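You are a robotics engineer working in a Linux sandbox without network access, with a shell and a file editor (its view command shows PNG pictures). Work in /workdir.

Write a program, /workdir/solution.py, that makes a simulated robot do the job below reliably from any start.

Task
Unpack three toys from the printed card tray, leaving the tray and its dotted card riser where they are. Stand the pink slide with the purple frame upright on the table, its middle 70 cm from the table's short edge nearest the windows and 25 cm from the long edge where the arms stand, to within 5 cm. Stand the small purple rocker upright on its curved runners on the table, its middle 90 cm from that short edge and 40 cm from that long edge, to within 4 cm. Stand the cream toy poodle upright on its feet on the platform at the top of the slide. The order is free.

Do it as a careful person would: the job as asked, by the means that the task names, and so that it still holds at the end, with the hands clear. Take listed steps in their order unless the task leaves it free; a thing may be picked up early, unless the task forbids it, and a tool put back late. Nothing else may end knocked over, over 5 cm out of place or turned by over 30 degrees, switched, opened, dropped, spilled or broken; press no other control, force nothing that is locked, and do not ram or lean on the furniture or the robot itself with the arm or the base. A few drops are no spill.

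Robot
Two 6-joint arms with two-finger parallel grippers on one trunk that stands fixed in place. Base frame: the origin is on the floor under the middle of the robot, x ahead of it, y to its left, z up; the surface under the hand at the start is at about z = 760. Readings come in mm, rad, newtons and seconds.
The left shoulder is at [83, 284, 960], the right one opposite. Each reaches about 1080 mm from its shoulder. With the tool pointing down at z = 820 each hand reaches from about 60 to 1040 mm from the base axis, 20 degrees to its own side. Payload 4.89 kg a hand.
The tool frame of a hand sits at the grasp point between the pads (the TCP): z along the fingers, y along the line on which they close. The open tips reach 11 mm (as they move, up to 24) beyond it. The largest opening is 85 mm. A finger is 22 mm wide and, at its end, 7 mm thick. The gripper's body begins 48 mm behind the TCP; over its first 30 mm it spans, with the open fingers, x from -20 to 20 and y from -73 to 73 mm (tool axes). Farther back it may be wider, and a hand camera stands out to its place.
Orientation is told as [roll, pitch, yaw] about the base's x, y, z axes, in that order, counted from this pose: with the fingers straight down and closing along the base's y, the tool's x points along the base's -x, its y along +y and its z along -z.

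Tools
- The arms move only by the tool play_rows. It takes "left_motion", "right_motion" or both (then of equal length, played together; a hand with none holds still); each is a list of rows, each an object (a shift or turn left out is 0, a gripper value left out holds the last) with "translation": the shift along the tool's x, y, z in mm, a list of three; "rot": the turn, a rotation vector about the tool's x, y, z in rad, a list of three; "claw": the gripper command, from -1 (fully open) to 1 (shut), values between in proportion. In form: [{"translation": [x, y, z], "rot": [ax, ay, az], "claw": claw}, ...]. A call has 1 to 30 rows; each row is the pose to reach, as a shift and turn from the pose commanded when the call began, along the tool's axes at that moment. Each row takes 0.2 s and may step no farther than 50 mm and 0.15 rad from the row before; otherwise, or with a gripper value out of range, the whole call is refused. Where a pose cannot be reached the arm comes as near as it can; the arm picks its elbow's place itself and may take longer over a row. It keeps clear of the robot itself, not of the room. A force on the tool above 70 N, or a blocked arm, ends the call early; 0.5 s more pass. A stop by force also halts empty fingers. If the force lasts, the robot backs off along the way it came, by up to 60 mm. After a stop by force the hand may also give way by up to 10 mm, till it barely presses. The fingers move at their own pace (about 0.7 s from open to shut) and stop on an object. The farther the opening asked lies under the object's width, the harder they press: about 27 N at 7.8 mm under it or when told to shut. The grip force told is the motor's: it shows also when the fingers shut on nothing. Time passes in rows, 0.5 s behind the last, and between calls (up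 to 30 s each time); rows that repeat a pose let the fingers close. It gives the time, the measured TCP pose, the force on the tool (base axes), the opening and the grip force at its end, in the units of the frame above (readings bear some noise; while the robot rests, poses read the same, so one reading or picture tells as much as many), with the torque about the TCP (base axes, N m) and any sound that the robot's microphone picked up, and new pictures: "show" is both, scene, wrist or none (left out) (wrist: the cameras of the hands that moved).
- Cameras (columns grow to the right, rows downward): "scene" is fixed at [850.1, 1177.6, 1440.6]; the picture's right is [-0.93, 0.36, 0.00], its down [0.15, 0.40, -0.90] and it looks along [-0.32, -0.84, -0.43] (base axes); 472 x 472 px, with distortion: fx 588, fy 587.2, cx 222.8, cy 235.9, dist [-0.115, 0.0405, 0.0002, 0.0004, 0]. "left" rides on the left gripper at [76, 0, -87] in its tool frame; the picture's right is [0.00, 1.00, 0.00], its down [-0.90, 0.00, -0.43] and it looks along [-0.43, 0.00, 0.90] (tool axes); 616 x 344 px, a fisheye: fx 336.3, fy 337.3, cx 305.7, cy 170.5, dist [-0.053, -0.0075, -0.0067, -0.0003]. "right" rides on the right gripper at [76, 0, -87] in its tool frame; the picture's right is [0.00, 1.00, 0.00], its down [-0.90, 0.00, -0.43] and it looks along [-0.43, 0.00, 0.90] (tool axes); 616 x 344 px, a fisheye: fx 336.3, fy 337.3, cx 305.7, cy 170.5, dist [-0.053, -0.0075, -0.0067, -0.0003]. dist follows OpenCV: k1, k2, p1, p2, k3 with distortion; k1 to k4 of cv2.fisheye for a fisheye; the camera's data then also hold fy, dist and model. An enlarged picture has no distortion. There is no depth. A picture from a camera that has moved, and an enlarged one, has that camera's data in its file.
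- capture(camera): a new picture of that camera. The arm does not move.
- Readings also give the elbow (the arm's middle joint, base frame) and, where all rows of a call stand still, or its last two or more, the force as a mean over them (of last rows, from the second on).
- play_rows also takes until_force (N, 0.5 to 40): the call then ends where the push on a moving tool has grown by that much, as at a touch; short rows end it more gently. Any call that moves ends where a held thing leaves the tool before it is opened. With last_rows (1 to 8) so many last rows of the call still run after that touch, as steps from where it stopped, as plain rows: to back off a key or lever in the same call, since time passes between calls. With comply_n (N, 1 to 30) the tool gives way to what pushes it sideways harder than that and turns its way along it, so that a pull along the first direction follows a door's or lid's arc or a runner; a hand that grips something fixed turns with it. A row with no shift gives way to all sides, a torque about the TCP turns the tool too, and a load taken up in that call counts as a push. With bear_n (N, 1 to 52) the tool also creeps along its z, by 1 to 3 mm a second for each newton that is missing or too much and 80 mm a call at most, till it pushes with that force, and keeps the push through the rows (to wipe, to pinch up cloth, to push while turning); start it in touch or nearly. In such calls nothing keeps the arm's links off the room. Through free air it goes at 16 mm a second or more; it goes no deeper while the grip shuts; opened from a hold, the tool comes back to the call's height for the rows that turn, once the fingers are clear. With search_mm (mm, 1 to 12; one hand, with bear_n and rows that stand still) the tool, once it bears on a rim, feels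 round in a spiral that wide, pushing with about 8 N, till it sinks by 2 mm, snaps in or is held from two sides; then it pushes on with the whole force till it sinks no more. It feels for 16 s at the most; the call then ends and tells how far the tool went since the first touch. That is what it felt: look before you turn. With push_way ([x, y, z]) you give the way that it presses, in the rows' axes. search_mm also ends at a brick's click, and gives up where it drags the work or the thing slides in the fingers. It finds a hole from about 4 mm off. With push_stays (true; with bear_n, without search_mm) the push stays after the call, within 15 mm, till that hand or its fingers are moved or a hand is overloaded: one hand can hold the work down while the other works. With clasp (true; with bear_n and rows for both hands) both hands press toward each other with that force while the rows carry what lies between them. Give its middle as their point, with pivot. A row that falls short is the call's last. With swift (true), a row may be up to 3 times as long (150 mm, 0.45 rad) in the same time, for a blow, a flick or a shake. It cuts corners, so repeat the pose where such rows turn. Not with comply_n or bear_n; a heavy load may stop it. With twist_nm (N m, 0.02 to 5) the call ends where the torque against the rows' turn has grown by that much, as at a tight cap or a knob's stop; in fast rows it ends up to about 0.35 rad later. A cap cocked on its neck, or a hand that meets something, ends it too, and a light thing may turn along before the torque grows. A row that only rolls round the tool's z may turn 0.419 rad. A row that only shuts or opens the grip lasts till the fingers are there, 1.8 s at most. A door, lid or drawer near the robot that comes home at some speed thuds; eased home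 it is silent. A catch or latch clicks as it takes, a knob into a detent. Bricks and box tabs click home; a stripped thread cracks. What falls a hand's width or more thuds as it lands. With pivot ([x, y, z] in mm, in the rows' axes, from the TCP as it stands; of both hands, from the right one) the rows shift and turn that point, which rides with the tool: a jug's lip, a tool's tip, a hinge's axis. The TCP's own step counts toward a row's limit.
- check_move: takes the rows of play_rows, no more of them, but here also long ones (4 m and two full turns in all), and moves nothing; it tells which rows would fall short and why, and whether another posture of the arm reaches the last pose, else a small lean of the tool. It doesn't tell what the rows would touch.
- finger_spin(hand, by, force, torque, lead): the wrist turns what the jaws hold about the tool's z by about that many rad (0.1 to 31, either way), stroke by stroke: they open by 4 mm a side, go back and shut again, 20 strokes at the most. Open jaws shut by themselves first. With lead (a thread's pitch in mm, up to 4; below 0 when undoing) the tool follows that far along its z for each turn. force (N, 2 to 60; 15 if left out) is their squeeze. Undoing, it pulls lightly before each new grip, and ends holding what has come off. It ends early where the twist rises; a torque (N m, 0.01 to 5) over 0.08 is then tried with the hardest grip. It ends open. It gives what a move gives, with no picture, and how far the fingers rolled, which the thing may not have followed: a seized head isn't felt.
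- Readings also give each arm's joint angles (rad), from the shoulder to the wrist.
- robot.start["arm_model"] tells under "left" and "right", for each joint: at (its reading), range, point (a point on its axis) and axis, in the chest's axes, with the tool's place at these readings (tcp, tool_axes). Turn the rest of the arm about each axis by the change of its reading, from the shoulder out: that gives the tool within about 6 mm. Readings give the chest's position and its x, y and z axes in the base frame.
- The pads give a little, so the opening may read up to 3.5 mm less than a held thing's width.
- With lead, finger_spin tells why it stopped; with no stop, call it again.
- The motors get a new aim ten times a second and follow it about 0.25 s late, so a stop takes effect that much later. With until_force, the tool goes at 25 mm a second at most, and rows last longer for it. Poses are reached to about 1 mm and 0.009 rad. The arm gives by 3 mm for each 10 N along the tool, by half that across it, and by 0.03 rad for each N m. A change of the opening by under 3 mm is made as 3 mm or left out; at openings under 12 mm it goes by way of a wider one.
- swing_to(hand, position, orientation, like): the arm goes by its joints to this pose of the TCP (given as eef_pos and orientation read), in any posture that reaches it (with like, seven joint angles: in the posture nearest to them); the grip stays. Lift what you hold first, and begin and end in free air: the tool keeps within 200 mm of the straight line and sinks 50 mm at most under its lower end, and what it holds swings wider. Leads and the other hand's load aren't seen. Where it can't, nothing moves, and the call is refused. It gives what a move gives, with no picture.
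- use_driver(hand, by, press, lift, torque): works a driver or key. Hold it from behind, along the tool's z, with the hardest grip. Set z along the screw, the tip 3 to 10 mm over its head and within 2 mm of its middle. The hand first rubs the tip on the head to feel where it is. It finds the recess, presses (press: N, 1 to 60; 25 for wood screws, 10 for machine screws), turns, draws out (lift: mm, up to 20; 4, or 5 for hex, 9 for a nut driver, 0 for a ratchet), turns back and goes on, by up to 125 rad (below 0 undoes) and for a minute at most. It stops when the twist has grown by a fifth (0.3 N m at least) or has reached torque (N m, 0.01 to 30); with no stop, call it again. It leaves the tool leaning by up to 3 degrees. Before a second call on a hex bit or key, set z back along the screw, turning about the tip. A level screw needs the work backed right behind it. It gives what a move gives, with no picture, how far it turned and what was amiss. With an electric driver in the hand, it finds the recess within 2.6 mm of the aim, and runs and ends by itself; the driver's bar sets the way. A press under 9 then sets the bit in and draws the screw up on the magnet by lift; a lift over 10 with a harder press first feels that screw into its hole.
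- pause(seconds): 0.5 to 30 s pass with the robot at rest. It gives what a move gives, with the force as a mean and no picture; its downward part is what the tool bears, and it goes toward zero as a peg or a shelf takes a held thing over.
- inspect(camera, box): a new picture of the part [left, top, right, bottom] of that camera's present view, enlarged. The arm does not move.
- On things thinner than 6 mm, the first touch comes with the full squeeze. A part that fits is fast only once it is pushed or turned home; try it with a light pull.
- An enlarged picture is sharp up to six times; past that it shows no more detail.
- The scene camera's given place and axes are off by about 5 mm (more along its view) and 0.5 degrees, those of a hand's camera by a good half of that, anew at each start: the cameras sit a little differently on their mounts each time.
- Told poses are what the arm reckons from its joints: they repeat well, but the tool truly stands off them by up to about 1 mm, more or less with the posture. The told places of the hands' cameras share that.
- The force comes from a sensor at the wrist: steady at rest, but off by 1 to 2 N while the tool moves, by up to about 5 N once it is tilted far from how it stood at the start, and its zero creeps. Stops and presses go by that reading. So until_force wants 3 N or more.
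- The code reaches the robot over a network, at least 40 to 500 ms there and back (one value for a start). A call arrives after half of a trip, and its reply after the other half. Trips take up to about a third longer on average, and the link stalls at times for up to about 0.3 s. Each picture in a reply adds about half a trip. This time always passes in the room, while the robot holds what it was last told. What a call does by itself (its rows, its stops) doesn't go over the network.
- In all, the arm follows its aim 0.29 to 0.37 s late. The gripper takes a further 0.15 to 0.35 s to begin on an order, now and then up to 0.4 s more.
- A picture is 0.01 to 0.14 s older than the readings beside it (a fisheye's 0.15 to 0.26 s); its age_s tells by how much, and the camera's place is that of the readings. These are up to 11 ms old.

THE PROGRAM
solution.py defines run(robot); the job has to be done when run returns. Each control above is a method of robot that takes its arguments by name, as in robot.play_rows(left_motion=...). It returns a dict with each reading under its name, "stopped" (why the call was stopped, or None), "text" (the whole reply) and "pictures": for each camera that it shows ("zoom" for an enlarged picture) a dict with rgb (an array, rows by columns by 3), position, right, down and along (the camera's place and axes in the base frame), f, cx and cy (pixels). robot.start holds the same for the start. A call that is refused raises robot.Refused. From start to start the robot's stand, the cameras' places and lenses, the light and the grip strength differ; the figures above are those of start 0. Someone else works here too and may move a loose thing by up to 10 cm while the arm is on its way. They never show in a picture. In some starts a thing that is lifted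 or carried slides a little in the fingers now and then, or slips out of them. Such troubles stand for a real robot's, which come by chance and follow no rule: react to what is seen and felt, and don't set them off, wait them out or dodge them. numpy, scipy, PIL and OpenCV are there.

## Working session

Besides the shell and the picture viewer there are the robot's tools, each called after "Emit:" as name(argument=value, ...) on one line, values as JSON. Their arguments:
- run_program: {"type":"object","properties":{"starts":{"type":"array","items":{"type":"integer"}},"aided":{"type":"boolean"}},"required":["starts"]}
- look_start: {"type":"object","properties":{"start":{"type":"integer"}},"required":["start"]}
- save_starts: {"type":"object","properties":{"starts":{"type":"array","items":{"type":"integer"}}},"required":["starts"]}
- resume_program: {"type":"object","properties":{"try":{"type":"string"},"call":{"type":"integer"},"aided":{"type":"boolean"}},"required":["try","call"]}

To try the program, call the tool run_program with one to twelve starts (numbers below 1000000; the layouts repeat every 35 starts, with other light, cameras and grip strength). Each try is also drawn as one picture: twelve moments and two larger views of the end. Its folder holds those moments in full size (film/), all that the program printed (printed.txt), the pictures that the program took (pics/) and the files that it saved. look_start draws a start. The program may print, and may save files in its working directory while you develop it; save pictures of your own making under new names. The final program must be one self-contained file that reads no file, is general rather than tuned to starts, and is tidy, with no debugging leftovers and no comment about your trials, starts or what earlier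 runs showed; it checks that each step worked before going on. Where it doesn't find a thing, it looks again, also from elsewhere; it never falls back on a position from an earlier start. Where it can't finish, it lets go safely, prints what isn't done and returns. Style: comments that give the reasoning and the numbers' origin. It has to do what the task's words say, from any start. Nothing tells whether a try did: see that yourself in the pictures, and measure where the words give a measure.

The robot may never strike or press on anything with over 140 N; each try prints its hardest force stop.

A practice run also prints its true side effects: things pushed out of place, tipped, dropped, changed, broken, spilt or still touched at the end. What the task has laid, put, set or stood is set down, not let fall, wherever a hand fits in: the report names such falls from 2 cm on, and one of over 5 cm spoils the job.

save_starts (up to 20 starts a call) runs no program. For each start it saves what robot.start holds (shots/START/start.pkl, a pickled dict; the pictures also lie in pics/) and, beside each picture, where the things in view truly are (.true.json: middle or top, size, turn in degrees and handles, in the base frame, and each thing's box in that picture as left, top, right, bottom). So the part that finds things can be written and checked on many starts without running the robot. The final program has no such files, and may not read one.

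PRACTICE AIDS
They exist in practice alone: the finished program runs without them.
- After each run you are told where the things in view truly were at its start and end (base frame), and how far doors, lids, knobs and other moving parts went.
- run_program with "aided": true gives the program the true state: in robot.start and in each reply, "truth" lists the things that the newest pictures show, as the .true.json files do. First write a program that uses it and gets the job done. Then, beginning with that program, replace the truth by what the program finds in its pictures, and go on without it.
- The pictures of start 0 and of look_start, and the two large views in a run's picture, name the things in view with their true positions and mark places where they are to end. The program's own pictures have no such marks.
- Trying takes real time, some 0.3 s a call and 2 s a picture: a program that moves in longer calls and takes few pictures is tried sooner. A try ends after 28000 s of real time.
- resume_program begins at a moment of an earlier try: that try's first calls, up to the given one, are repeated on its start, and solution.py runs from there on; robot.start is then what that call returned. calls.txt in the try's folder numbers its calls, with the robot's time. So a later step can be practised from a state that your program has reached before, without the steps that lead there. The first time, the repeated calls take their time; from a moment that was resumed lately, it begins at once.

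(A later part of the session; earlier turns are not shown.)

```bash
cd /workdir; wc -l src/*.py dev/*.py; cat build.sh
```

```text
    97 src/p1.py
   124 src/p2.py
   102 src/p25.py
   218 src/p3.py
    65 src/p4.py
   205 src/p5.py
   234 src/p6.py
   116 src/p7.py
   297 src/p8.py
   124 dev/base.py
     6 dev/data.py
     6 dev/dump.py
    20 dev/ex1.py
    50 dev/ex2.py
    42 dev/ex3.py
    40 dev/ex4.py
    84 dev/ex5.py
    22 dev/ex6.py
    68 dev/hooks.py
     6 dev/lib.py
    13 dev/ov.py
    45 dev/poses.py
    17 dev/rec.py
    20 dev/rect.py
    15 dev/show.py
     4 dev/sub.py
    34 dev/t_ba.py
    27 dev/t_edge.py
    34 dev/t_fit.py
    29 dev/t_fl.py
    40 dev/t_id.py
    12 dev/t_ih.py
     7 dev/t_ik.py
    22 dev/t_p2.py
    27 dev/t_plan.py
    37 dev/t_pm.py
    18 dev/t_rect.py
    27 dev/t_tray.py
  2354 total
#!/bin/bash
# build.sh [dev [extra files]]
cd /workdir; cat $(ls src/p*.py | LC_ALL=C sort) > solution.py
if [ "$1" = dev ]; then shift; cat dev/hooks.py "$@" >> solution.py; fi
python3 -c "import solution" && wc -l solution.py
```

```bash
cd /workdir; cat src/p1*.py src/p2_*.py 2>/dev/null | head -500; ls src
```

```text
import functools
import itertools
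from collections import Counter, namedtuple

import cv2
import numpy as np
from scipy.optimize import least_squares
from scipy.spatial.distance import cdist
from scipy.spatial.transform import Rotation

# Units are mm, rad and N.  A pose is a pair (origin, 3x3 matrix whose columns are the axes).
TABLE_Z = 760.0                    # from the robot's description
X, Y, UP = np.eye(3)
NO_BALLS = np.zeros((0, 4))


# ---------------------------------------------------------------- geometry

def unit(v):
    v = np.asarray(v, float)
    return v / np.maximum(np.linalg.norm(v, axis=-1, keepdims=True), 1e-9)


def turn(rotvec):
    return Rotation.from_rotvec(rotvec).as_matrix()


def rotvec(R):
    return Rotation.from_matrix(R).as_rotvec()


def angle(a, b):
    """Degrees between two directions."""
    return np.degrees(np.arccos(np.clip(unit(a) @ unit(b), -1, 1)))


def yawed(degrees):
    return turn(UP * np.radians(degrees))


def align(a, b):
    """The least rotation that takes direction a to direction b."""
    axis = np.cross(a, b)
    if np.linalg.norm(axis) < 1e-6:
        axis = np.cross(a, [0.8, 0.6, 0.01])
    return turn(unit(axis) * np.radians(angle(a, b)))


def compose(a, b):
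    return a[0] + a[1] @ b[0], a[1] @ b[1]


def inverse(a):
    return -a[1].T @ a[0], a[1].T


def placed(pose, points):
    return points @ pose[1].T + pose[0]


def shifted(pose, by):
    return pose[0] + by, pose[1]


def tool_pose(reading, hand):
    """Orientation is told from the pose with the fingers down and the tool's x along -x."""
    R = Rotation.from_euler('xyz', reading[hand + '_orientation']).as_matrix() @ np.diag([-1., 1, -1])
    return np.array(reading[hand + '_eef_pos'], float), R


# ---------------------------------------------------------------- cameras

class View:
    """A picture of the hand camera with the tool pose and the opening at which it was taken."""

    def __init__(self, picture, tool, width, mount):
        self.picture, self.tool, self.width = picture, tool, width
        self.eye, self.axes = compose(tool, mount)

    def project(self, points):
        """Pixels of points in the base frame; what the lens cannot see lands far outside."""
        p, c = (points - self.eye) @ self.axes, self.picture
        r = np.maximum(np.hypot(p[:, 0], p[:, 1]), 1e-9)
        off_axis = np.arctan2(r, p[:, 2])
        if c.get('model') == 'fisheye':
            d = off_axis * np.polyval([*c['dist'][::-1], 1], off_axis ** 2)
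        else:
            d = np.tan(np.minimum(off_axis, 1.55))
        d = np.where(off_axis > (1.15 if c.get('model') == 'fisheye' else 1.5), 1e2, d)
        return p[:, :2] * (d / r)[:, None] * [c['f'], c.get('fy', c['f'])] + [c['cx'], c['cy']]

    def colours(self, points):
        """The colours that the picture shows at a grid of points, and where it shows any."""
        px = self.project(points.reshape(-1, 3)).astype(np.float32).reshape(*points.shape[:2], 2)
        rgb = self.picture['rgb']
        inside = np.all((px > 1) & (px < np.array(rgb.shape[1::-1]) - 2), axis=2)
        return cv2.remap(rgb, px, None, cv2.INTER_LINEAR).astype(np.float32), inside
p1.py
p2.py
p25.py
p3.py
p4.py
p5.py
p6.py
p7.py
p8.py
```

```bash
cd /workdir; cat src/p2.py src/p25.py
```

```text
# ---------------------------------------------------------------- shapes
# Every thing is a union of balls (x, y, z, radius), which serves both to compare it with a
# picture and to keep the gripper off it.  The sizes were measured in rectified close-ups.
# A toy's origin is under its middle when it stands upright, with z up.

def rod(points, radius, step):
    """Balls along a polyline."""
    points = np.array(points, float)
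    way = np.r_[0, np.cumsum(np.linalg.norm(np.diff(points, axis=0), axis=1))]
    at = np.linspace(0, way[-1], int(way[-1] / step) + 2)
    return np.array([[*(np.interp(s, way, c) for c in points.T), radius] for s in at])


def sheet(edge_a, edge_b, radius, step):
    """Balls over the surface between two polylines of equally many points."""
    a, b = np.array(edge_a, float), np.array(edge_b, float)
    n = int(np.linalg.norm(a - b, axis=1).max() / step) + 2
    return np.vstack([rod(a + (b - a) * t, radius, step) for t in np.linspace(0, 1, n)])


def both_sides(*parts):
    balls = np.vstack(parts)
    return np.vstack([balls, balls * [1, -1, 1, 1]])


def slide_shape():
    """x runs from the chute's foot to the ladder; two pierced plates carry the platform."""
    outline = [(33, 3.5), (33, 20), (30.2, 40), (26.5, 60), (25.3, 75), (27.5, 100), (28, 115),
               (27, 124), (22, 131), (11, 134.5)]
    plate = sheet([(64.5 - w, 28, z) for w, z in outline], [(64.5 + w, 28, z) for w, z in outline], 3.5, 5.5)
    rims = []
    for z, radius in ((104, 18.5), (33.5, 21)):
        plate = plate[np.hypot(plate[:, 0] - 64.5, plate[:, 2] - z) > radius]
        rims.append(rod([(64.5 + radius * np.cos(a), 28, z + radius * np.sin(a))
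                         for a in np.linspace(0, 2 * np.pi, 17)], 3.5, 5.5))
    rungs = [rod([(x, 2, z), (x, 22, z)], 3, 5) for x0, z in ((92, 22), (88, 44), (85, 65)) for x in (x0, x0 - 6)]
    rail = [(33, 94.5), (21, 92.5), (11, 87.5), (0, 80), (-20, 61), (-41, 44), (-61, 28), (-82, 17), (-98, 13)]
    bed = [(33, 87), (21, 85.5), (11, 79), (0, 71), (-20, 53.5), (-41, 37), (-61, 22), (-82, 9.5), (-98, 3)]
    chute_side = sheet([(x, 20.5, z) for x, z in rail], [(x, 20.5, z) for x, z in bed], 2.5, 5.5)
    chute = sheet([(x, 3, z + 1) for x, z in bed], [(x, 15, z + 1) for x, z in bed], 3.5, 7)
    platform = sheet([(37, 3, 83), (82, 3, 83)], [(37, 21, 83), (82, 21, 83)], 4, 7)
    return {'purple': both_sides(plate, *rims, *rungs), 'pink': both_sides(chute_side, chute, platform)}


def rocker_shape():
    """x runs from the handlebar to the backrest; the runners are arcs of 53 mm radius."""
    runner = [(53 * np.sin(a), 15.3, 55.2 - 53 * np.cos(a)) for a in np.linspace(-0.74, 0.74, 9)]
    bars = [runner, [(-20, 15.3, 23.5), (19, 15.3, 23.5)], [(-16, 0, 26), (-18.5, 0, 41), (-18.5, 14, 41)]]
    struts = [[(x0, 15.3, 23), (x1, 15.3, z)] for x0, x1, z in ((-13, -19.5, 7), (0, 0, 3), (13, 19.5, 7))]
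    slats = [[(x, 1.5, 25), (x, 14, 25)] for x in (-16, -7, 2, 11)]
    backrest = sheet([(18, 1.5, 26), (18, 1.5, 42)], [(18, 13, 26), (18, 13, 42)], 1.9, 3.5)
    return {'purple': both_sides(*(rod(b, 2.2, 3) for b in bars), *(rod(s, 1.7, 3) for s in struts),
                                 *(rod(s, 2, 3) for s in slats), backrest, [(0, 15.3, 14, 2.5)])}


def poodle_shape():
    """x runs from the tail to the nose."""
    trunk = [(3.8, 0, 19.4, 7.3), (-4.2, 0, 19.7, 10.2), (-11, 0, 20.8, 8.1), (9.7, 0, 29.1, 8.7),
             (7.1, 0, 32.6, 6), (19.5, 0, 27, 3.7), (-19.3, 0, 27.3, 3.9)]
    legs = [rod([(x, 4.2, 13), (x, 5.8, 6)], 2.8, 3) for x in (4.7, -12.2)]
    feet = [(x, 5.8, 3.7, 3.7) for x in (4.6, -12.4)]
    ears = rod([(4.5, 7.5, 22), (6.5, 8.3, 30)], 3, 4)
    return {'fleece': np.vstack([trunk, both_sides(*legs, feet, ears)])}


def tray_shape():
    """The green of the print: lawn round a sandpit, a tree's crown, and grass up both ends.
    x runs along the tray, y from the low front flap to the back wall, z = 0 is the table."""
    lawn = sheet([(-203, -131, 2), (223, -131, 2)], [(-203, 12, 2), (223, 12, 2)], 6, 10)
    lawn = lawn[np.hypot((lawn[:, 0] - 155) / 70, (lawn[:, 1] + 50) / 32) > 1]
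    crown = sheet([(-8, 74, 2), (106, 74, 2)], [(20, 130, 2), (80, 130, 2)], 6, 10)
    wall = sheet([(-210, -125, 6), (-210, 12, 6)], [(-227, -102, 70), (-218, 40, 80)], 6, 10)
    flap = sheet([(233, -110, 6), (233, 12, 6)], [(281, -125, 56), (281, 12, 56)], 6, 10)
    return {'green': np.vstack([lawn, crown, wall, flap])}


def tray_walls():
    """The back wall, the side wall that leans out, and the hinged flaps in front and at the end."""
    return np.vstack([sheet([(-212, 137, 3), (232, 137, 3)], [(-212, 137, 95), (232, 137, 95)], 2, 4),
                      sheet([(-210, -137, 3), (-210, 137, 3)], [(-231, -107, 76), (-212, 137, 95)], 2, 4),
                      sheet([(-212, -138, 3), (255, -138, 3)], [(-220, -144, 19), (255, -144, 19)], 2, 4),
                      sheet([(230, -135, 3), (230, 145, 3)], [(290, -135, 70), (290, 145, 95)], 2, 4)])


def slab(half_x, half_y, top):
    """Balls that make a flat top in a relief."""
    return sheet([(4 - half_x, 4 - half_y, top - 4), (half_x - 4, 4 - half_y, top - 4)],
                 [(4 - half_x, half_y - 4, top - 4), (half_x - 4, half_y - 4, top - 4)], 4, 5)


def gripper_boxes(width):
    """The gripper as boxes (middle, half sizes) in the tool frame, at an opening."""
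    tip, w = fingertip(width), width / 2
    pair = [((-11, w, tip - 6), (11, w + 7, tip)),                 # the thin end of a finger
            ((-11, w, tip - 38), (11, w + 13, tip - 6)),           # the rest of the pad
            ((-14, w, tip - 52), (14, w + 33, tip - 36)),          # knuckle
            ((-20, min(w, 30), -60), (20, max(w + 31, 60), tip - 46))]    # links
    boxes = pair + [((a[0], -b[1], a[2]), (b[0], -a[1], b[2])) for a, b in pair]
    boxes += [((-20, -66, -100), (20, 66, -48)),                   # palm
              ((-38, -40, -190), (38, 40, -78)),                   # body and flange
              ((38, -22, -118), (97, 22, -78)),                    # camera on its bracket
              ((-57, -21, -122), (-33, 21, -80))]                  # plug box opposite
    low, high = np.array(boxes, float).transpose(1, 0, 2)
    return (low + high) / 2, (high - low) / 2


def fingertip(width):
    """The fingers swing on links: their tips stand 11 mm beyond the TCP when open, 24 when shut."""
    return np.interp(width, [0, 30, 50, 65, 85], [24, 24, 22, 19, 11])


CORNERS = np.array(list(itertools.product((-1, 1), repeat=3)))


@functools.lru_cache
def gripper_points(width):
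    """Points over the gripper's surface, close enough that no wall of the relief fits between."""
    points = []
    for middle, half in zip(*gripper_boxes(width)):
        grid = np.stack(np.meshgrid(*(np.linspace(-1, 1, int(h / 3.5) + 2) for h in half)), axis=-1).reshape(-1, 3)
        points.append(middle + half * grid[np.abs(grid).max(axis=1) == 1])
    return np.vstack(points)


class Thing:
    """A shape in its colours, the most telling colour first; thinnest is its finest detail."""

    def __init__(self, name, parts, thinnest):
        self.name, self.parts, self.thinnest = name, parts, thinnest
        self.colour = next(iter(parts))
        self.balls = np.vstack(list(parts.values()))
        centres, radii = self.balls[:, :3], self.balls[:, 3:]
        self.middle = ((centres - radii).min(axis=0) + (centres + radii).max(axis=0)) / 2
        self.radius = (np.linalg.norm(centres - self.middle, axis=1) + radii[:, 0]).max()
        self.blob = parts[self.colour][:, :3].mean(axis=0)         # where a picture's blob has its middle
        self.spread = self.radius + np.linalg.norm(self.blob - self.middle)

    def at(self, pose):
        return moved(pose, self.balls)


def moved(pose, balls):
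    return np.c_[placed(pose, balls[:, :3]), balls[:, 3]]


# Where a toy can be pinched: the point between the pads, the line on which they close, the width
# there, the opening to come with, how far past the point the tips may go (best first), the
# directions the fingers best point in, and a cost for how little the hold is to be trusted.
Site = namedtuple('Site', 'point closing width opening depths best cost')
Grasp = namedtuple('Grasp', 'cost tool site')                      # tool: its pose in the toy's frame
SIDES = (-1, 1)


class Toy(Thing):
    """Each stable way to lie is told as the toy's direction that then points down.  stages: those
    from which one move leads to the goal, then those from which it takes two.  One grip can tip a
    toy by about 100 degrees at most, for the camera on one side of the hand and the plug box on
    the other must stay off the table.  So a toy on its back is first leant past the angle at which
    it tips (lean, in degrees), and let roll onto its side."""

    def __init__(self, name, parts, thinnest, stages, backs, lean, sites, headroom):
        super().__init__(name, parts, thinnest)
        self.rests = unit([*itertools.chain(*stages), *backs])
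        self.stages = [*map(unit, stages), [unit(unit(down) + np.tan(np.radians(lean)) * s * Y)
                                            for down in backs for s in SIDES]]
        self.sites, self.headroom = sites, headroom

    def grasps(self):
        """Every way round each site in which the open fingers come in without touching the toy."""
        found = []
        for site, degrees in itertools.product(self.sites, range(0, 360, 10)):
            z = turn(site.closing * np.radians(degrees)) @ unit(np.cross(site.closing, site.best[0]))
            off_best = min(angle(z, best) for best in site.best)
            for (k, depth), y in itertools.product(enumerate(site.depths), (site.closing, -site.closing)):
                tool = (site.point + z * (depth - fingertip(site.width)), np.stack([np.cross(y, z), y, z], axis=1))
                if off_best < 65 and all(self.gap(shifted(tool, -z * back), site.opening) > 1 for back in (0, 15, 30)):
                    found.append(Grasp(site.cost + 0.4 * k + off_best / 40, tool, site))
        return sorted(found, key=lambda grasp: grasp.cost)

    def gap(self, tool, width):
        """The least distance between the toy and the gripper, whose pose is given in the toy's frame."""
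        middles, halves = gripper_boxes(width)
        outside = np.abs(placed(inverse(tool), self.balls[:, :3])[:, None] - middles) - halves
        return (np.linalg.norm(np.maximum(outside, 0), axis=2) - self.balls[:, 3:]).min()

    def resting(self, down, yaw, place):
        """The pose on the table with the middle over place."""
        R = yawed(yaw) @ align(down, -UP)
        origin = place - R @ self.middle
        origin[2] = TABLE_Z - (self.balls[:, :3] @ R[2] - self.balls[:, 3]).min()
        return origin, R


SLIDE = Toy('slide', slide_shape(), 3,
            stages=[[-UP, Y, -Y]], backs=[(1, 0, 0.05), (-0.65, 0, 0.76)], lean=42,
            # Across the waist of one plate, under the chute: close to the centre of mass, and with
            # the fingers 30 degrees off the plate's normal it serves both lying and standing.
            sites=[Site(np.array([64, 27.5 * s, 58]), X, 65, 82, (21,), [(0, -0.87 * s, -0.5)], 0) for s in SIDES]
            + [Site(np.array(point), Y, 63, 82, (12, 2), [-UP, UP, X, -X], cost)
               for point, cost in (((50, 0, 112), 1.5), ((50, 0, 70), 2), ((50, 0, 20), 2.5))],
            headroom=40)
ROCKER = Toy('rocker', rocker_shape(), 1.5,
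             stages=[[-UP, Y, -Y]], backs=[UP, (0.78, 0, 0.62), (-0.78, 0, 0.62)], lean=42,
             # Seat against runners; handlebar against backrest; side against side.
             sites=[Site(np.array([0, 0, 13.3]), UP, 25.3, 40, (12, 7), [Y, -Y], 0),
                    Site(np.array([0, 0, 34.5]), X, 42.4, 60, (9, 4), [(0, 0.77 * s, -0.64) for s in SIDES], 0.3),
                    Site(np.array([0, 0, 19]), Y, 35, 52, (10, 3), [-UP, UP, X, -X], 0.5)],
             headroom=15)
POODLE = Toy('poodle', poodle_shape(), 3,
             stages=[[-UP], [(-0.19, 0.98 * s, 0.1) for s in SIDES]], backs=[(-0.4, 0, 0.9)], lean=20,
             # Nose against tail is the one hold that fits between the slide's plates; else the
             # flanks, or rump against hind feet.  On its side the poodle lies 11 degrees aslant with
             # its tail 6 mm off the table: the last sites are level then, with the pads' corners on it.
             sites=[Site(np.array([0, 0, 27]), X, 46, 62, (16, 11, 6), [-UP, Y, -Y], 0),
                    Site(np.array([-5, 0, 20]), Y, 21, 40, (10, 4), [-UP, UP, X, -X], 1),
                    Site(np.array([-11, 0, 15.5]), UP, 31, 50, (6, 4, 2), [Y, -Y, X], 2)]
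             + [Site(np.array([0, -3.5 * s, 23]), unit([0.98, 0.19 * s, 0]), 45.5, 62, (6, 5, 4), [(-0.17, 0.9 * s, -0.42)], 1)
                for s in SIDES],
             headroom=15)
PLATFORM = np.array([60.5, 0, 87])                                 # the middle of its top, in the slide's frame
TRAY = Thing('tray', tray_shape(), 4)
RISER = Thing('riser', {'dotted': slab(67.5, 42.5, 32) + [0, 0, 4, 0]}, 4)     # balls centred on its top
RISER_SEAT = np.array([-132.5, 84.2, 0])                           # its place when pushed into the tray's corner
```

```bash
cd /workdir; cat src/p3.py src/p4.py
```

```text
# ---------------------------------------------------------------- seeing

def chroma(rgb, white):
    """log(red/green) and log(blue/green) relative to the white table: free of shading and cast."""
    c = np.log((rgb + 4) / white)
    return c[..., 0] - c[..., 1], c[..., 2] - c[..., 1]


def colour_masks(rgb, white):
    """The bounds lie between the clusters that these materials form in the chroma plane."""
    u, v = chroma(rgb, white)
    lit = rgb.max(axis=-1) > 30
    # Blur and glow spread a colour past its edge; the edge is where it has fallen to half.
    strong = u + v > 0.5 * cv2.dilate(np.minimum(u + v, 0.9), disc(3))
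    fawn = (v > -0.55) & (u > -0.1 + 0.35 * np.maximum(-0.25 - v, 0))          # not the lawn's sheen
    masks = {'purple': (u > 0.1) & (v > 0.14) & (v > 0.6 * u + 0.02) & strong,
             'pink': (u > 0.1) & (u < 0.58) & (v > 0.03) & (v <= 0.6 * u + 0.02) & strong,
             'red': (u >= 0.58) & (v > 0.15) & (v <= 0.6 * u),
             'green': (v < -0.55) & (u < 0.05),
             'cream': fawn & (u < 0.55) & (v < -0.13 + 0.6 * np.maximum(u - 0.1, 0)),   # also in pink glow
             'pale': fawn & (u < 0.24) & (v < 0.06)}
    return {name: mask & lit for name, mask in masks.items()}


def disc(radius):
    return cv2.getStructuringElement(cv2.MORPH_ELLIPSE, (2 * int(radius + 0.5) + 1,) * 2)


def morph(mask, operation, radius):
    return cv2.morphologyEx(mask.astype(np.uint8), operation, disc(radius)) > 0


def fleece(rgb, masks, scale):
    """The poodle's tufts are as white as the table, but they are small bright spots (under 9 mm
    across) next to its cream body.  scale: pixels per mm."""
    shade = cv2.GaussianBlur(np.log(rgb.sum(axis=2) + 30), (0, 0), 0.3 * scale)
    spots = cv2.morphologyEx(shade, cv2.MORPH_TOPHAT, disc(4.5 * scale)) > 0.05
    body = morph(masks['cream'], cv2.MORPH_OPEN, 1.2 * scale)
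    pale = masks['pale'] | masks['cream']
    whole = morph(body | (spots & pale & morph(body, cv2.MORPH_DILATE, 9 * scale)), cv2.MORPH_CLOSE, 2.2 * scale)
    whole = morph(whole & pale, cv2.MORPH_OPEN, 1.5 * scale)
    labels = cv2.connectedComponents(whole.astype(np.uint8))[1]
    return whole & np.isin(labels, labels[body])


class Patch:
    """The part of a view round a point, redrawn through a stereographic lens aimed at that point.

    Such a lens shows every ball as a circle, however near it is and whichever lens took the view.
    """
    SIZE = 256

    def __init__(self, view, middle, radius, white):
        self.view, self.eye = view, view.eye
        self.distance = np.linalg.norm(middle - self.eye)
        self.axes = align(view.axes[:, 2], unit(middle - self.eye)) @ view.axes
        self.focal = self.SIZE / 2 / np.tan(np.arcsin(min(radius / self.distance, 0.93)) / 2)
        self.scale = self.focal / 2 / self.distance               # pixels per mm at the middle
        fine = np.stack(np.meshgrid(*[np.arange(2 * self.SIZE) / 2 - 0.25] * 2), axis=2)
        rgb, inside = view.colours(self.eye + self.rays(fine))
        self.rgb = cv2.GaussianBlur(cv2.resize(rgb, None, fx=0.5, fy=0.5, interpolation=cv2.INTER_AREA), (0, 0), 0.6)
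        self.hidden = ~inside[::2, ::2] | self.fingers()
        self.masks = {c: m & inside[::2, ::2] for c, m in colour_masks(self.rgb, white).items()}
        for colour in ('cream', 'pale'):                           # a lit finger can look like either
            self.masks[colour] &= ~self.hidden
        self.masks['dotted'] = morph(self.masks['red'], cv2.MORPH_CLOSE, 4 * self.scale)
        self.masks['fleece'] = fleece(self.rgb, self.masks, self.scale)

    def rays(self, pixels):
        t = (pixels - self.SIZE / 2) / self.focal
        t2 = np.sum(t * t, axis=-1, keepdims=True)
        return np.concatenate([2 * t, 1 - t2], axis=-1) / (1 + t2) @ self.axes.T

    def project(self, points):
        """Pixels, and pixels per mm there."""
        p = (points - self.eye) @ self.axes
        scale = self.focal / np.maximum(np.linalg.norm(p, axis=-1) + p[..., 2], 1)
        return p[..., :2] * scale[..., None] + self.SIZE / 2, scale

    def draw(self, balls, grow=0.0):
        image = np.zeros((self.SIZE, self.SIZE), np.uint8)
        pixels, scale = self.project(balls[:, :3])
        near = np.abs(pixels - self.SIZE / 2).max(axis=1) < self.SIZE
        for (x, y), r in zip(pixels[near], ((balls[:, 3] + grow) * scale)[near]):
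            cv2.circle(image, (int(4 * x), int(4 * y)), int(4 * r), 1, -1, shift=2)
        return image > 0

    def fingers(self):
        image = np.zeros((self.SIZE, self.SIZE), np.uint8)
        for middle, half in list(zip(*gripper_boxes(self.view.width)))[:8]:
            pixels = self.project(placed(self.view.tool, middle + CORNERS * (half + 0.5)))[0]
            cv2.fillConvexPoly(image, cv2.convexHull(np.clip(pixels, -3000, 3000).astype(np.int32)), 1)
        return image > 0


class Silhouette:
    """What one patch tells of one thing: where its colours are, and where it cannot be."""

    def __init__(self, patch, thing, others=NO_BALLS, alike=NO_BALLS, expected=None):
        """others: balls of known things that may cover it; alike: of those that have its colour;
        expected: its own balls, where its pose is roughly known."""
        self.patch, self.thing = patch, thing
        in_front = np.linalg.norm(others[:, :3] - patch.eye, axis=1) < patch.distance - 5
        covered = patch.draw(np.vstack([others[in_front], alike]), 2)
        # Burnt-out highlights have no colour, so they tell as little as what is covered.
        unknown = patch.hidden | covered | (patch.rgb.min(axis=2) > 235)
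        if not isinstance(thing, Toy):                             # toys lie on the tray and the riser
            unknown |= morph(patch.masks['purple'] | patch.masks['pink'] & ~patch.masks['dotted']
                             | patch.masks['fleece'] & (thing is RISER), cv2.MORPH_DILATE, 2)
        masks = {c: morph(patch.masks[c], cv2.MORPH_OPEN, thing.thinnest / 2 * patch.scale) & ~covered
                 for c in thing.parts}
        self.seen = np.any(list(masks.values()), axis=0)
        # Only blobs at the expected place, or else the large one near the middle, are this thing.
        _, labels, stats, middles = cv2.connectedComponentsWithStats(
            morph(self.seen, cv2.MORPH_DILATE, 2 * patch.scale).astype(np.uint8))
        weight = np.bincount(labels[masks[thing.colour]], minlength=len(stats)) * np.exp(
            -np.sum((middles / Patch.SIZE - 0.5) ** 2, axis=1) / 0.06)
        own = np.isin(labels, weight.argmax() if expected is None else labels[patch.draw(expected) & self.seen])
        main = np.argwhere(own & masks[thing.colour])[:, ::-1]
        self.ray = patch.rays(main.mean(axis=0)) if len(main) > 30 else None
        self.outlines = {}
        for colour, mask in masks.items():
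            rim = np.argwhere(own & mask & ~morph(mask, cv2.MORPH_ERODE, 1))[:, ::-1]
            self.outlines[colour] = rim[::len(rim) // 160 + 1].astype(float)
        allowed = (self.seen | unknown).astype(np.uint8)
        self.depth = (cv2.distanceTransform(1 - allowed, cv2.DIST_L2, 5).clip(0.5, 500)
                      - cv2.distanceTransform(allowed, cv2.DIST_L2, 5).clip(0.5, 500))
        self.field = np.dstack([self.depth, *np.gradient(cv2.GaussianBlur(self.depth, (0, 0), 1))[::-1]])

    def share_seen(self, pose):
        """How much of the thing, in this pose, shows its colours."""
        drawn = self.patch.draw(self.thing.at(pose))
        return (drawn & self.seen).sum() / max(drawn.sum(), 1)

    def misfits(self, pose, every=1):
        """Two lists of (mm, model point, direction in which moving that point makes it worse):
        balls that stick out of the allowed area, and outline points that no ball reaches."""
        patch, out, short = self.patch, [], []
        for colour, balls in self.thing.parts.items():
            balls = balls[::every]
            points = placed(pose, balls[:, :3])
            pixels, scale = patch.project(points)
            f = cv2.remap(self.field, pixels[None].astype(np.float32), None, cv2.INTER_LINEAR,
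                          borderMode=cv2.BORDER_REPLICATE)[0]
            out.append((f[:, 0] / scale + balls[:, 3], points, unit(f[:, 1:])))
            rim = self.outlines[colour][::every]
            if len(rim):
                gaps = cdist(rim, pixels) - balls[:, 3] * scale
                k = gaps.argmin(axis=1)
                short.append(((gaps[np.arange(len(k)), k] + 0.5) / scale[k], points[k], unit(pixels[k] - rim)))
        for terms in filter(None, (out, short)):
            mm, points, n = map(np.concatenate, zip(*terms))
            p = (points - patch.eye) @ patch.axes
            r = np.linalg.norm(p, axis=1)
            way = np.c_[n, 0 * r] - (np.sum(n * p[:, :2], axis=1) / (r + p[:, 2]))[:, None] * (p / r[:, None] + UP)
            yield np.maximum(mm, 0), points, way @ patch.axes.T


FINE = [4, 4, 3, 3, 3, 2, 2, 2, 2, 2, 2, 2]                        # misfit scales for a last polish
LEVEL = np.eye(6)[:, [0, 1, 5]]                                    # the freedom of a thing that stays on its support


def refine(silhouettes, pose, scales, freedom=np.eye(6), pivot=None, every=1):
    """Robust Gauss-Newton on the misfits, one step per scale (mm) from which a misfit counts as
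    something else's.  The columns of freedom are the allowed (shift, turn about the pivot).
    Returns the pose and its cost: 0 is perfect, 1 means that one of the two lists fails wholly."""
    thing = silhouettes[0].thing
    for scale in (*scales, None):
        centre = placed(pose, thing.middle) if pivot is None else pivot
        H, g, cost = np.diag([1, 1, 1] + [thing.radius ** 2 / 4] * 3) * 2e-3, np.zeros(6), 0
        for s in silhouettes:
            for mm, points, way in s.misfits(pose, every):
                ratio = (mm / (scale or 3)) ** 2
                cost += np.mean(ratio / (1 + ratio)) / len(silhouettes)
                J = np.c_[way, np.cross(points - centre, way)]
                weight = (mm > 0) / (1 + ratio) ** 2 / len(mm)
                H += J.T @ (J * weight[:, None])
                g += J.T @ (mm * weight)
        if scale is None:
            return pose, cost
        step = -1.5 * freedom @ np.linalg.solve(freedom.T @ H @ freedom, freedom.T @ g)
        R = turn(step[3:])
        pose = centre + step[:3] + R @ (pose[0] - centre), R @ pose[1]


def crossing(eyes, rays):
    """The point nearest to some rays."""
    across = np.eye(3) - rays[:, :, None] * rays[:, None, :]
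    return np.linalg.solve(across.sum(axis=0), np.einsum('nij,nj->i', across, eyes))


def search(silhouettes, centre):
    """The best pose whatever way up the thing lies, with its blob near centre."""
    thing = silhouettes[0].thing
    turns = np.concatenate([[yawed(a) @ align(down, -UP) for down in thing.rests for a in range(0, 360, 12)],
                            Rotation.random(500, random_state=0).as_matrix()])
    rough = np.zeros(len(turns))
    for s, (colour, balls) in itertools.product(silhouettes, thing.parts.items()):
        balls, rim = balls[::len(balls) // 50 + 1], s.outlines[colour][::4]
        pixels, scale = s.patch.project(centre + (balls[:, :3] - thing.blob) @ turns.transpose(0, 2, 1))
        x, y = np.clip(pixels, 0, Patch.SIZE - 1).astype(int).transpose(2, 0, 1)
        rough += np.clip(s.depth[y, x] / scale + balls[:, 3], 0, thing.radius / 4).mean(axis=1)
        if len(rim):
            gaps = np.linalg.norm(pixels[:, None] - rim[None, :, None], axis=3) / scale[:, None] - balls[:, 3]
            rough += np.clip(gaps.min(axis=2), 0, thing.radius / 4).mean(axis=1)
    starts = []
    for R in turns[np.argsort(rough)]:
        if all(np.trace(R.T @ other) < 2.7 for other in starts):          # over 30 degrees apart
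            starts.append(R)
            if len(starts) == 24:
                break
    wide = thing.radius / 4
    fits = [refine(silhouettes, (centre - R @ thing.blob, R), np.geomspace(wide, 3, 10), every=len(thing.balls) // 300 + 1)
            for R in starts]
    fits = [refine(silhouettes, pose, FINE) for pose, _ in sorted(fits, key=lambda f: f[1])[:5]]
    return min(fits, key=lambda f: f[1])


def correct_mount(views, mount):
    """The camera sits some 3 mm and 0.3 degrees off its told place on the hand.  Move it so that
    rays to the same detail of the tray's print meet, and meet on the tray's floor."""
    sift, found = cv2.SIFT_create(1500, contrastThreshold=0.01), []
    for view in views:
        c = view.picture
        keys, marks = sift.detectAndCompute(cv2.cvtColor(c['rgb'], cv2.COLOR_RGB2GRAY), None)
        if len(keys) > 20:
            pixels = np.array([k.pt for k in keys]) - 0.25                     # SIFT's own offset
            found.append((view, unit(np.c_[(pixels - [c['cx'], c['cy']]) / c['f'], np.ones(len(keys))]), marks))
    pairs = []
    for (va, ra, ma), (vb, rb, mb) in itertools.combinations(found, 2):
        good = [a for a, b in cv2.BFMatcher().knnMatch(ma, mb, k=2) if a.distance < 0.75 * b.distance]
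        pairs.append((va, ra[[m.queryIdx for m in good]], vb, rb[[m.trainIdx for m in good]]))

    def corrected(x):                                              # turns count as mm at 330 mm
        return mount[0] + x[:3], mount[1] @ turn(x[3:] / 330)

    def meetings(x):
        gaps, heights = [[]], [[]]
        for va, ra, vb, rb in pairs:
            (ea, Ra), (eb, Rb) = compose(va.tool, corrected(x)), compose(vb.tool, corrected(x))
            a, b = ra @ Ra.T, rb @ Rb.T
            n = np.cross(a, b)
            gaps.append(unit(n) @ (eb - ea))
            heights.append(ea[2] + a[:, 2] * np.sum(np.cross(eb - ea, b) * n, axis=1) / np.sum(n * n, axis=1))
        return np.concatenate(gaps), np.concatenate(heights) - TABLE_Z - 2     # the card is 2 mm thick

    def residuals(x, scale):
        gaps, heights = meetings(x)
        r = np.r_[gaps[sound] / scale, heights[sound] / scale / 5]
        return np.r_[0.4 * np.sign(r) * np.sqrt(np.log1p(r * r)), x[:3] / 2, x[3:] / 1.5]

    x = np.zeros(6)
    gaps, heights = meetings(x)
    sound = (np.abs(gaps) < 10) & (heights > -20) & (heights < 110)
    if sound.sum() < 40:
        return mount
    for scale in (3, 1, 0.4):
        x = least_squares(residuals, x, args=(scale,)).x
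    return corrected(x)


def table_edge(views, start, across, span, length, skews):
    """The strongest straight step in brightness that all views put at the same place at the
    table's height; lines on the floor shift from view to view.  Returns a point on it and its
    normal, or None where no line stands out."""
    lines, offsets = [], np.arange(*span, 2.0)
    for skew in skews:
        normal = yawed(skew) @ across
        grid = (start + offsets[:, None, None] * normal
                + np.linspace(-length / 2, length / 2, 60)[:, None] * np.cross(UP, normal))
        steps = []
        for view in views:
            rgb, inside = view.colours(grid)
            shade = np.log(rgb.sum(axis=2) + 20)
            step = np.abs(shade[3:] - shade[:-3]) * (inside[3:] & inside[:-3])
            steps.append(np.percentile(step, [30, 50, 70], axis=1).mean(axis=0))
        score, at = np.exp(np.log(np.array(steps) + 0.003).mean(axis=0)), offsets[:-3] + 3
        k = score.argmax()
        lines.append((score[k], score[np.abs(at - at[k]) > 25].max(), start + at[k] * normal, normal))
    best, runner_up, point, normal = max(lines, key=lambda line: line[0])
    return (point, normal) if best > 1.6 * runner_up else None
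```

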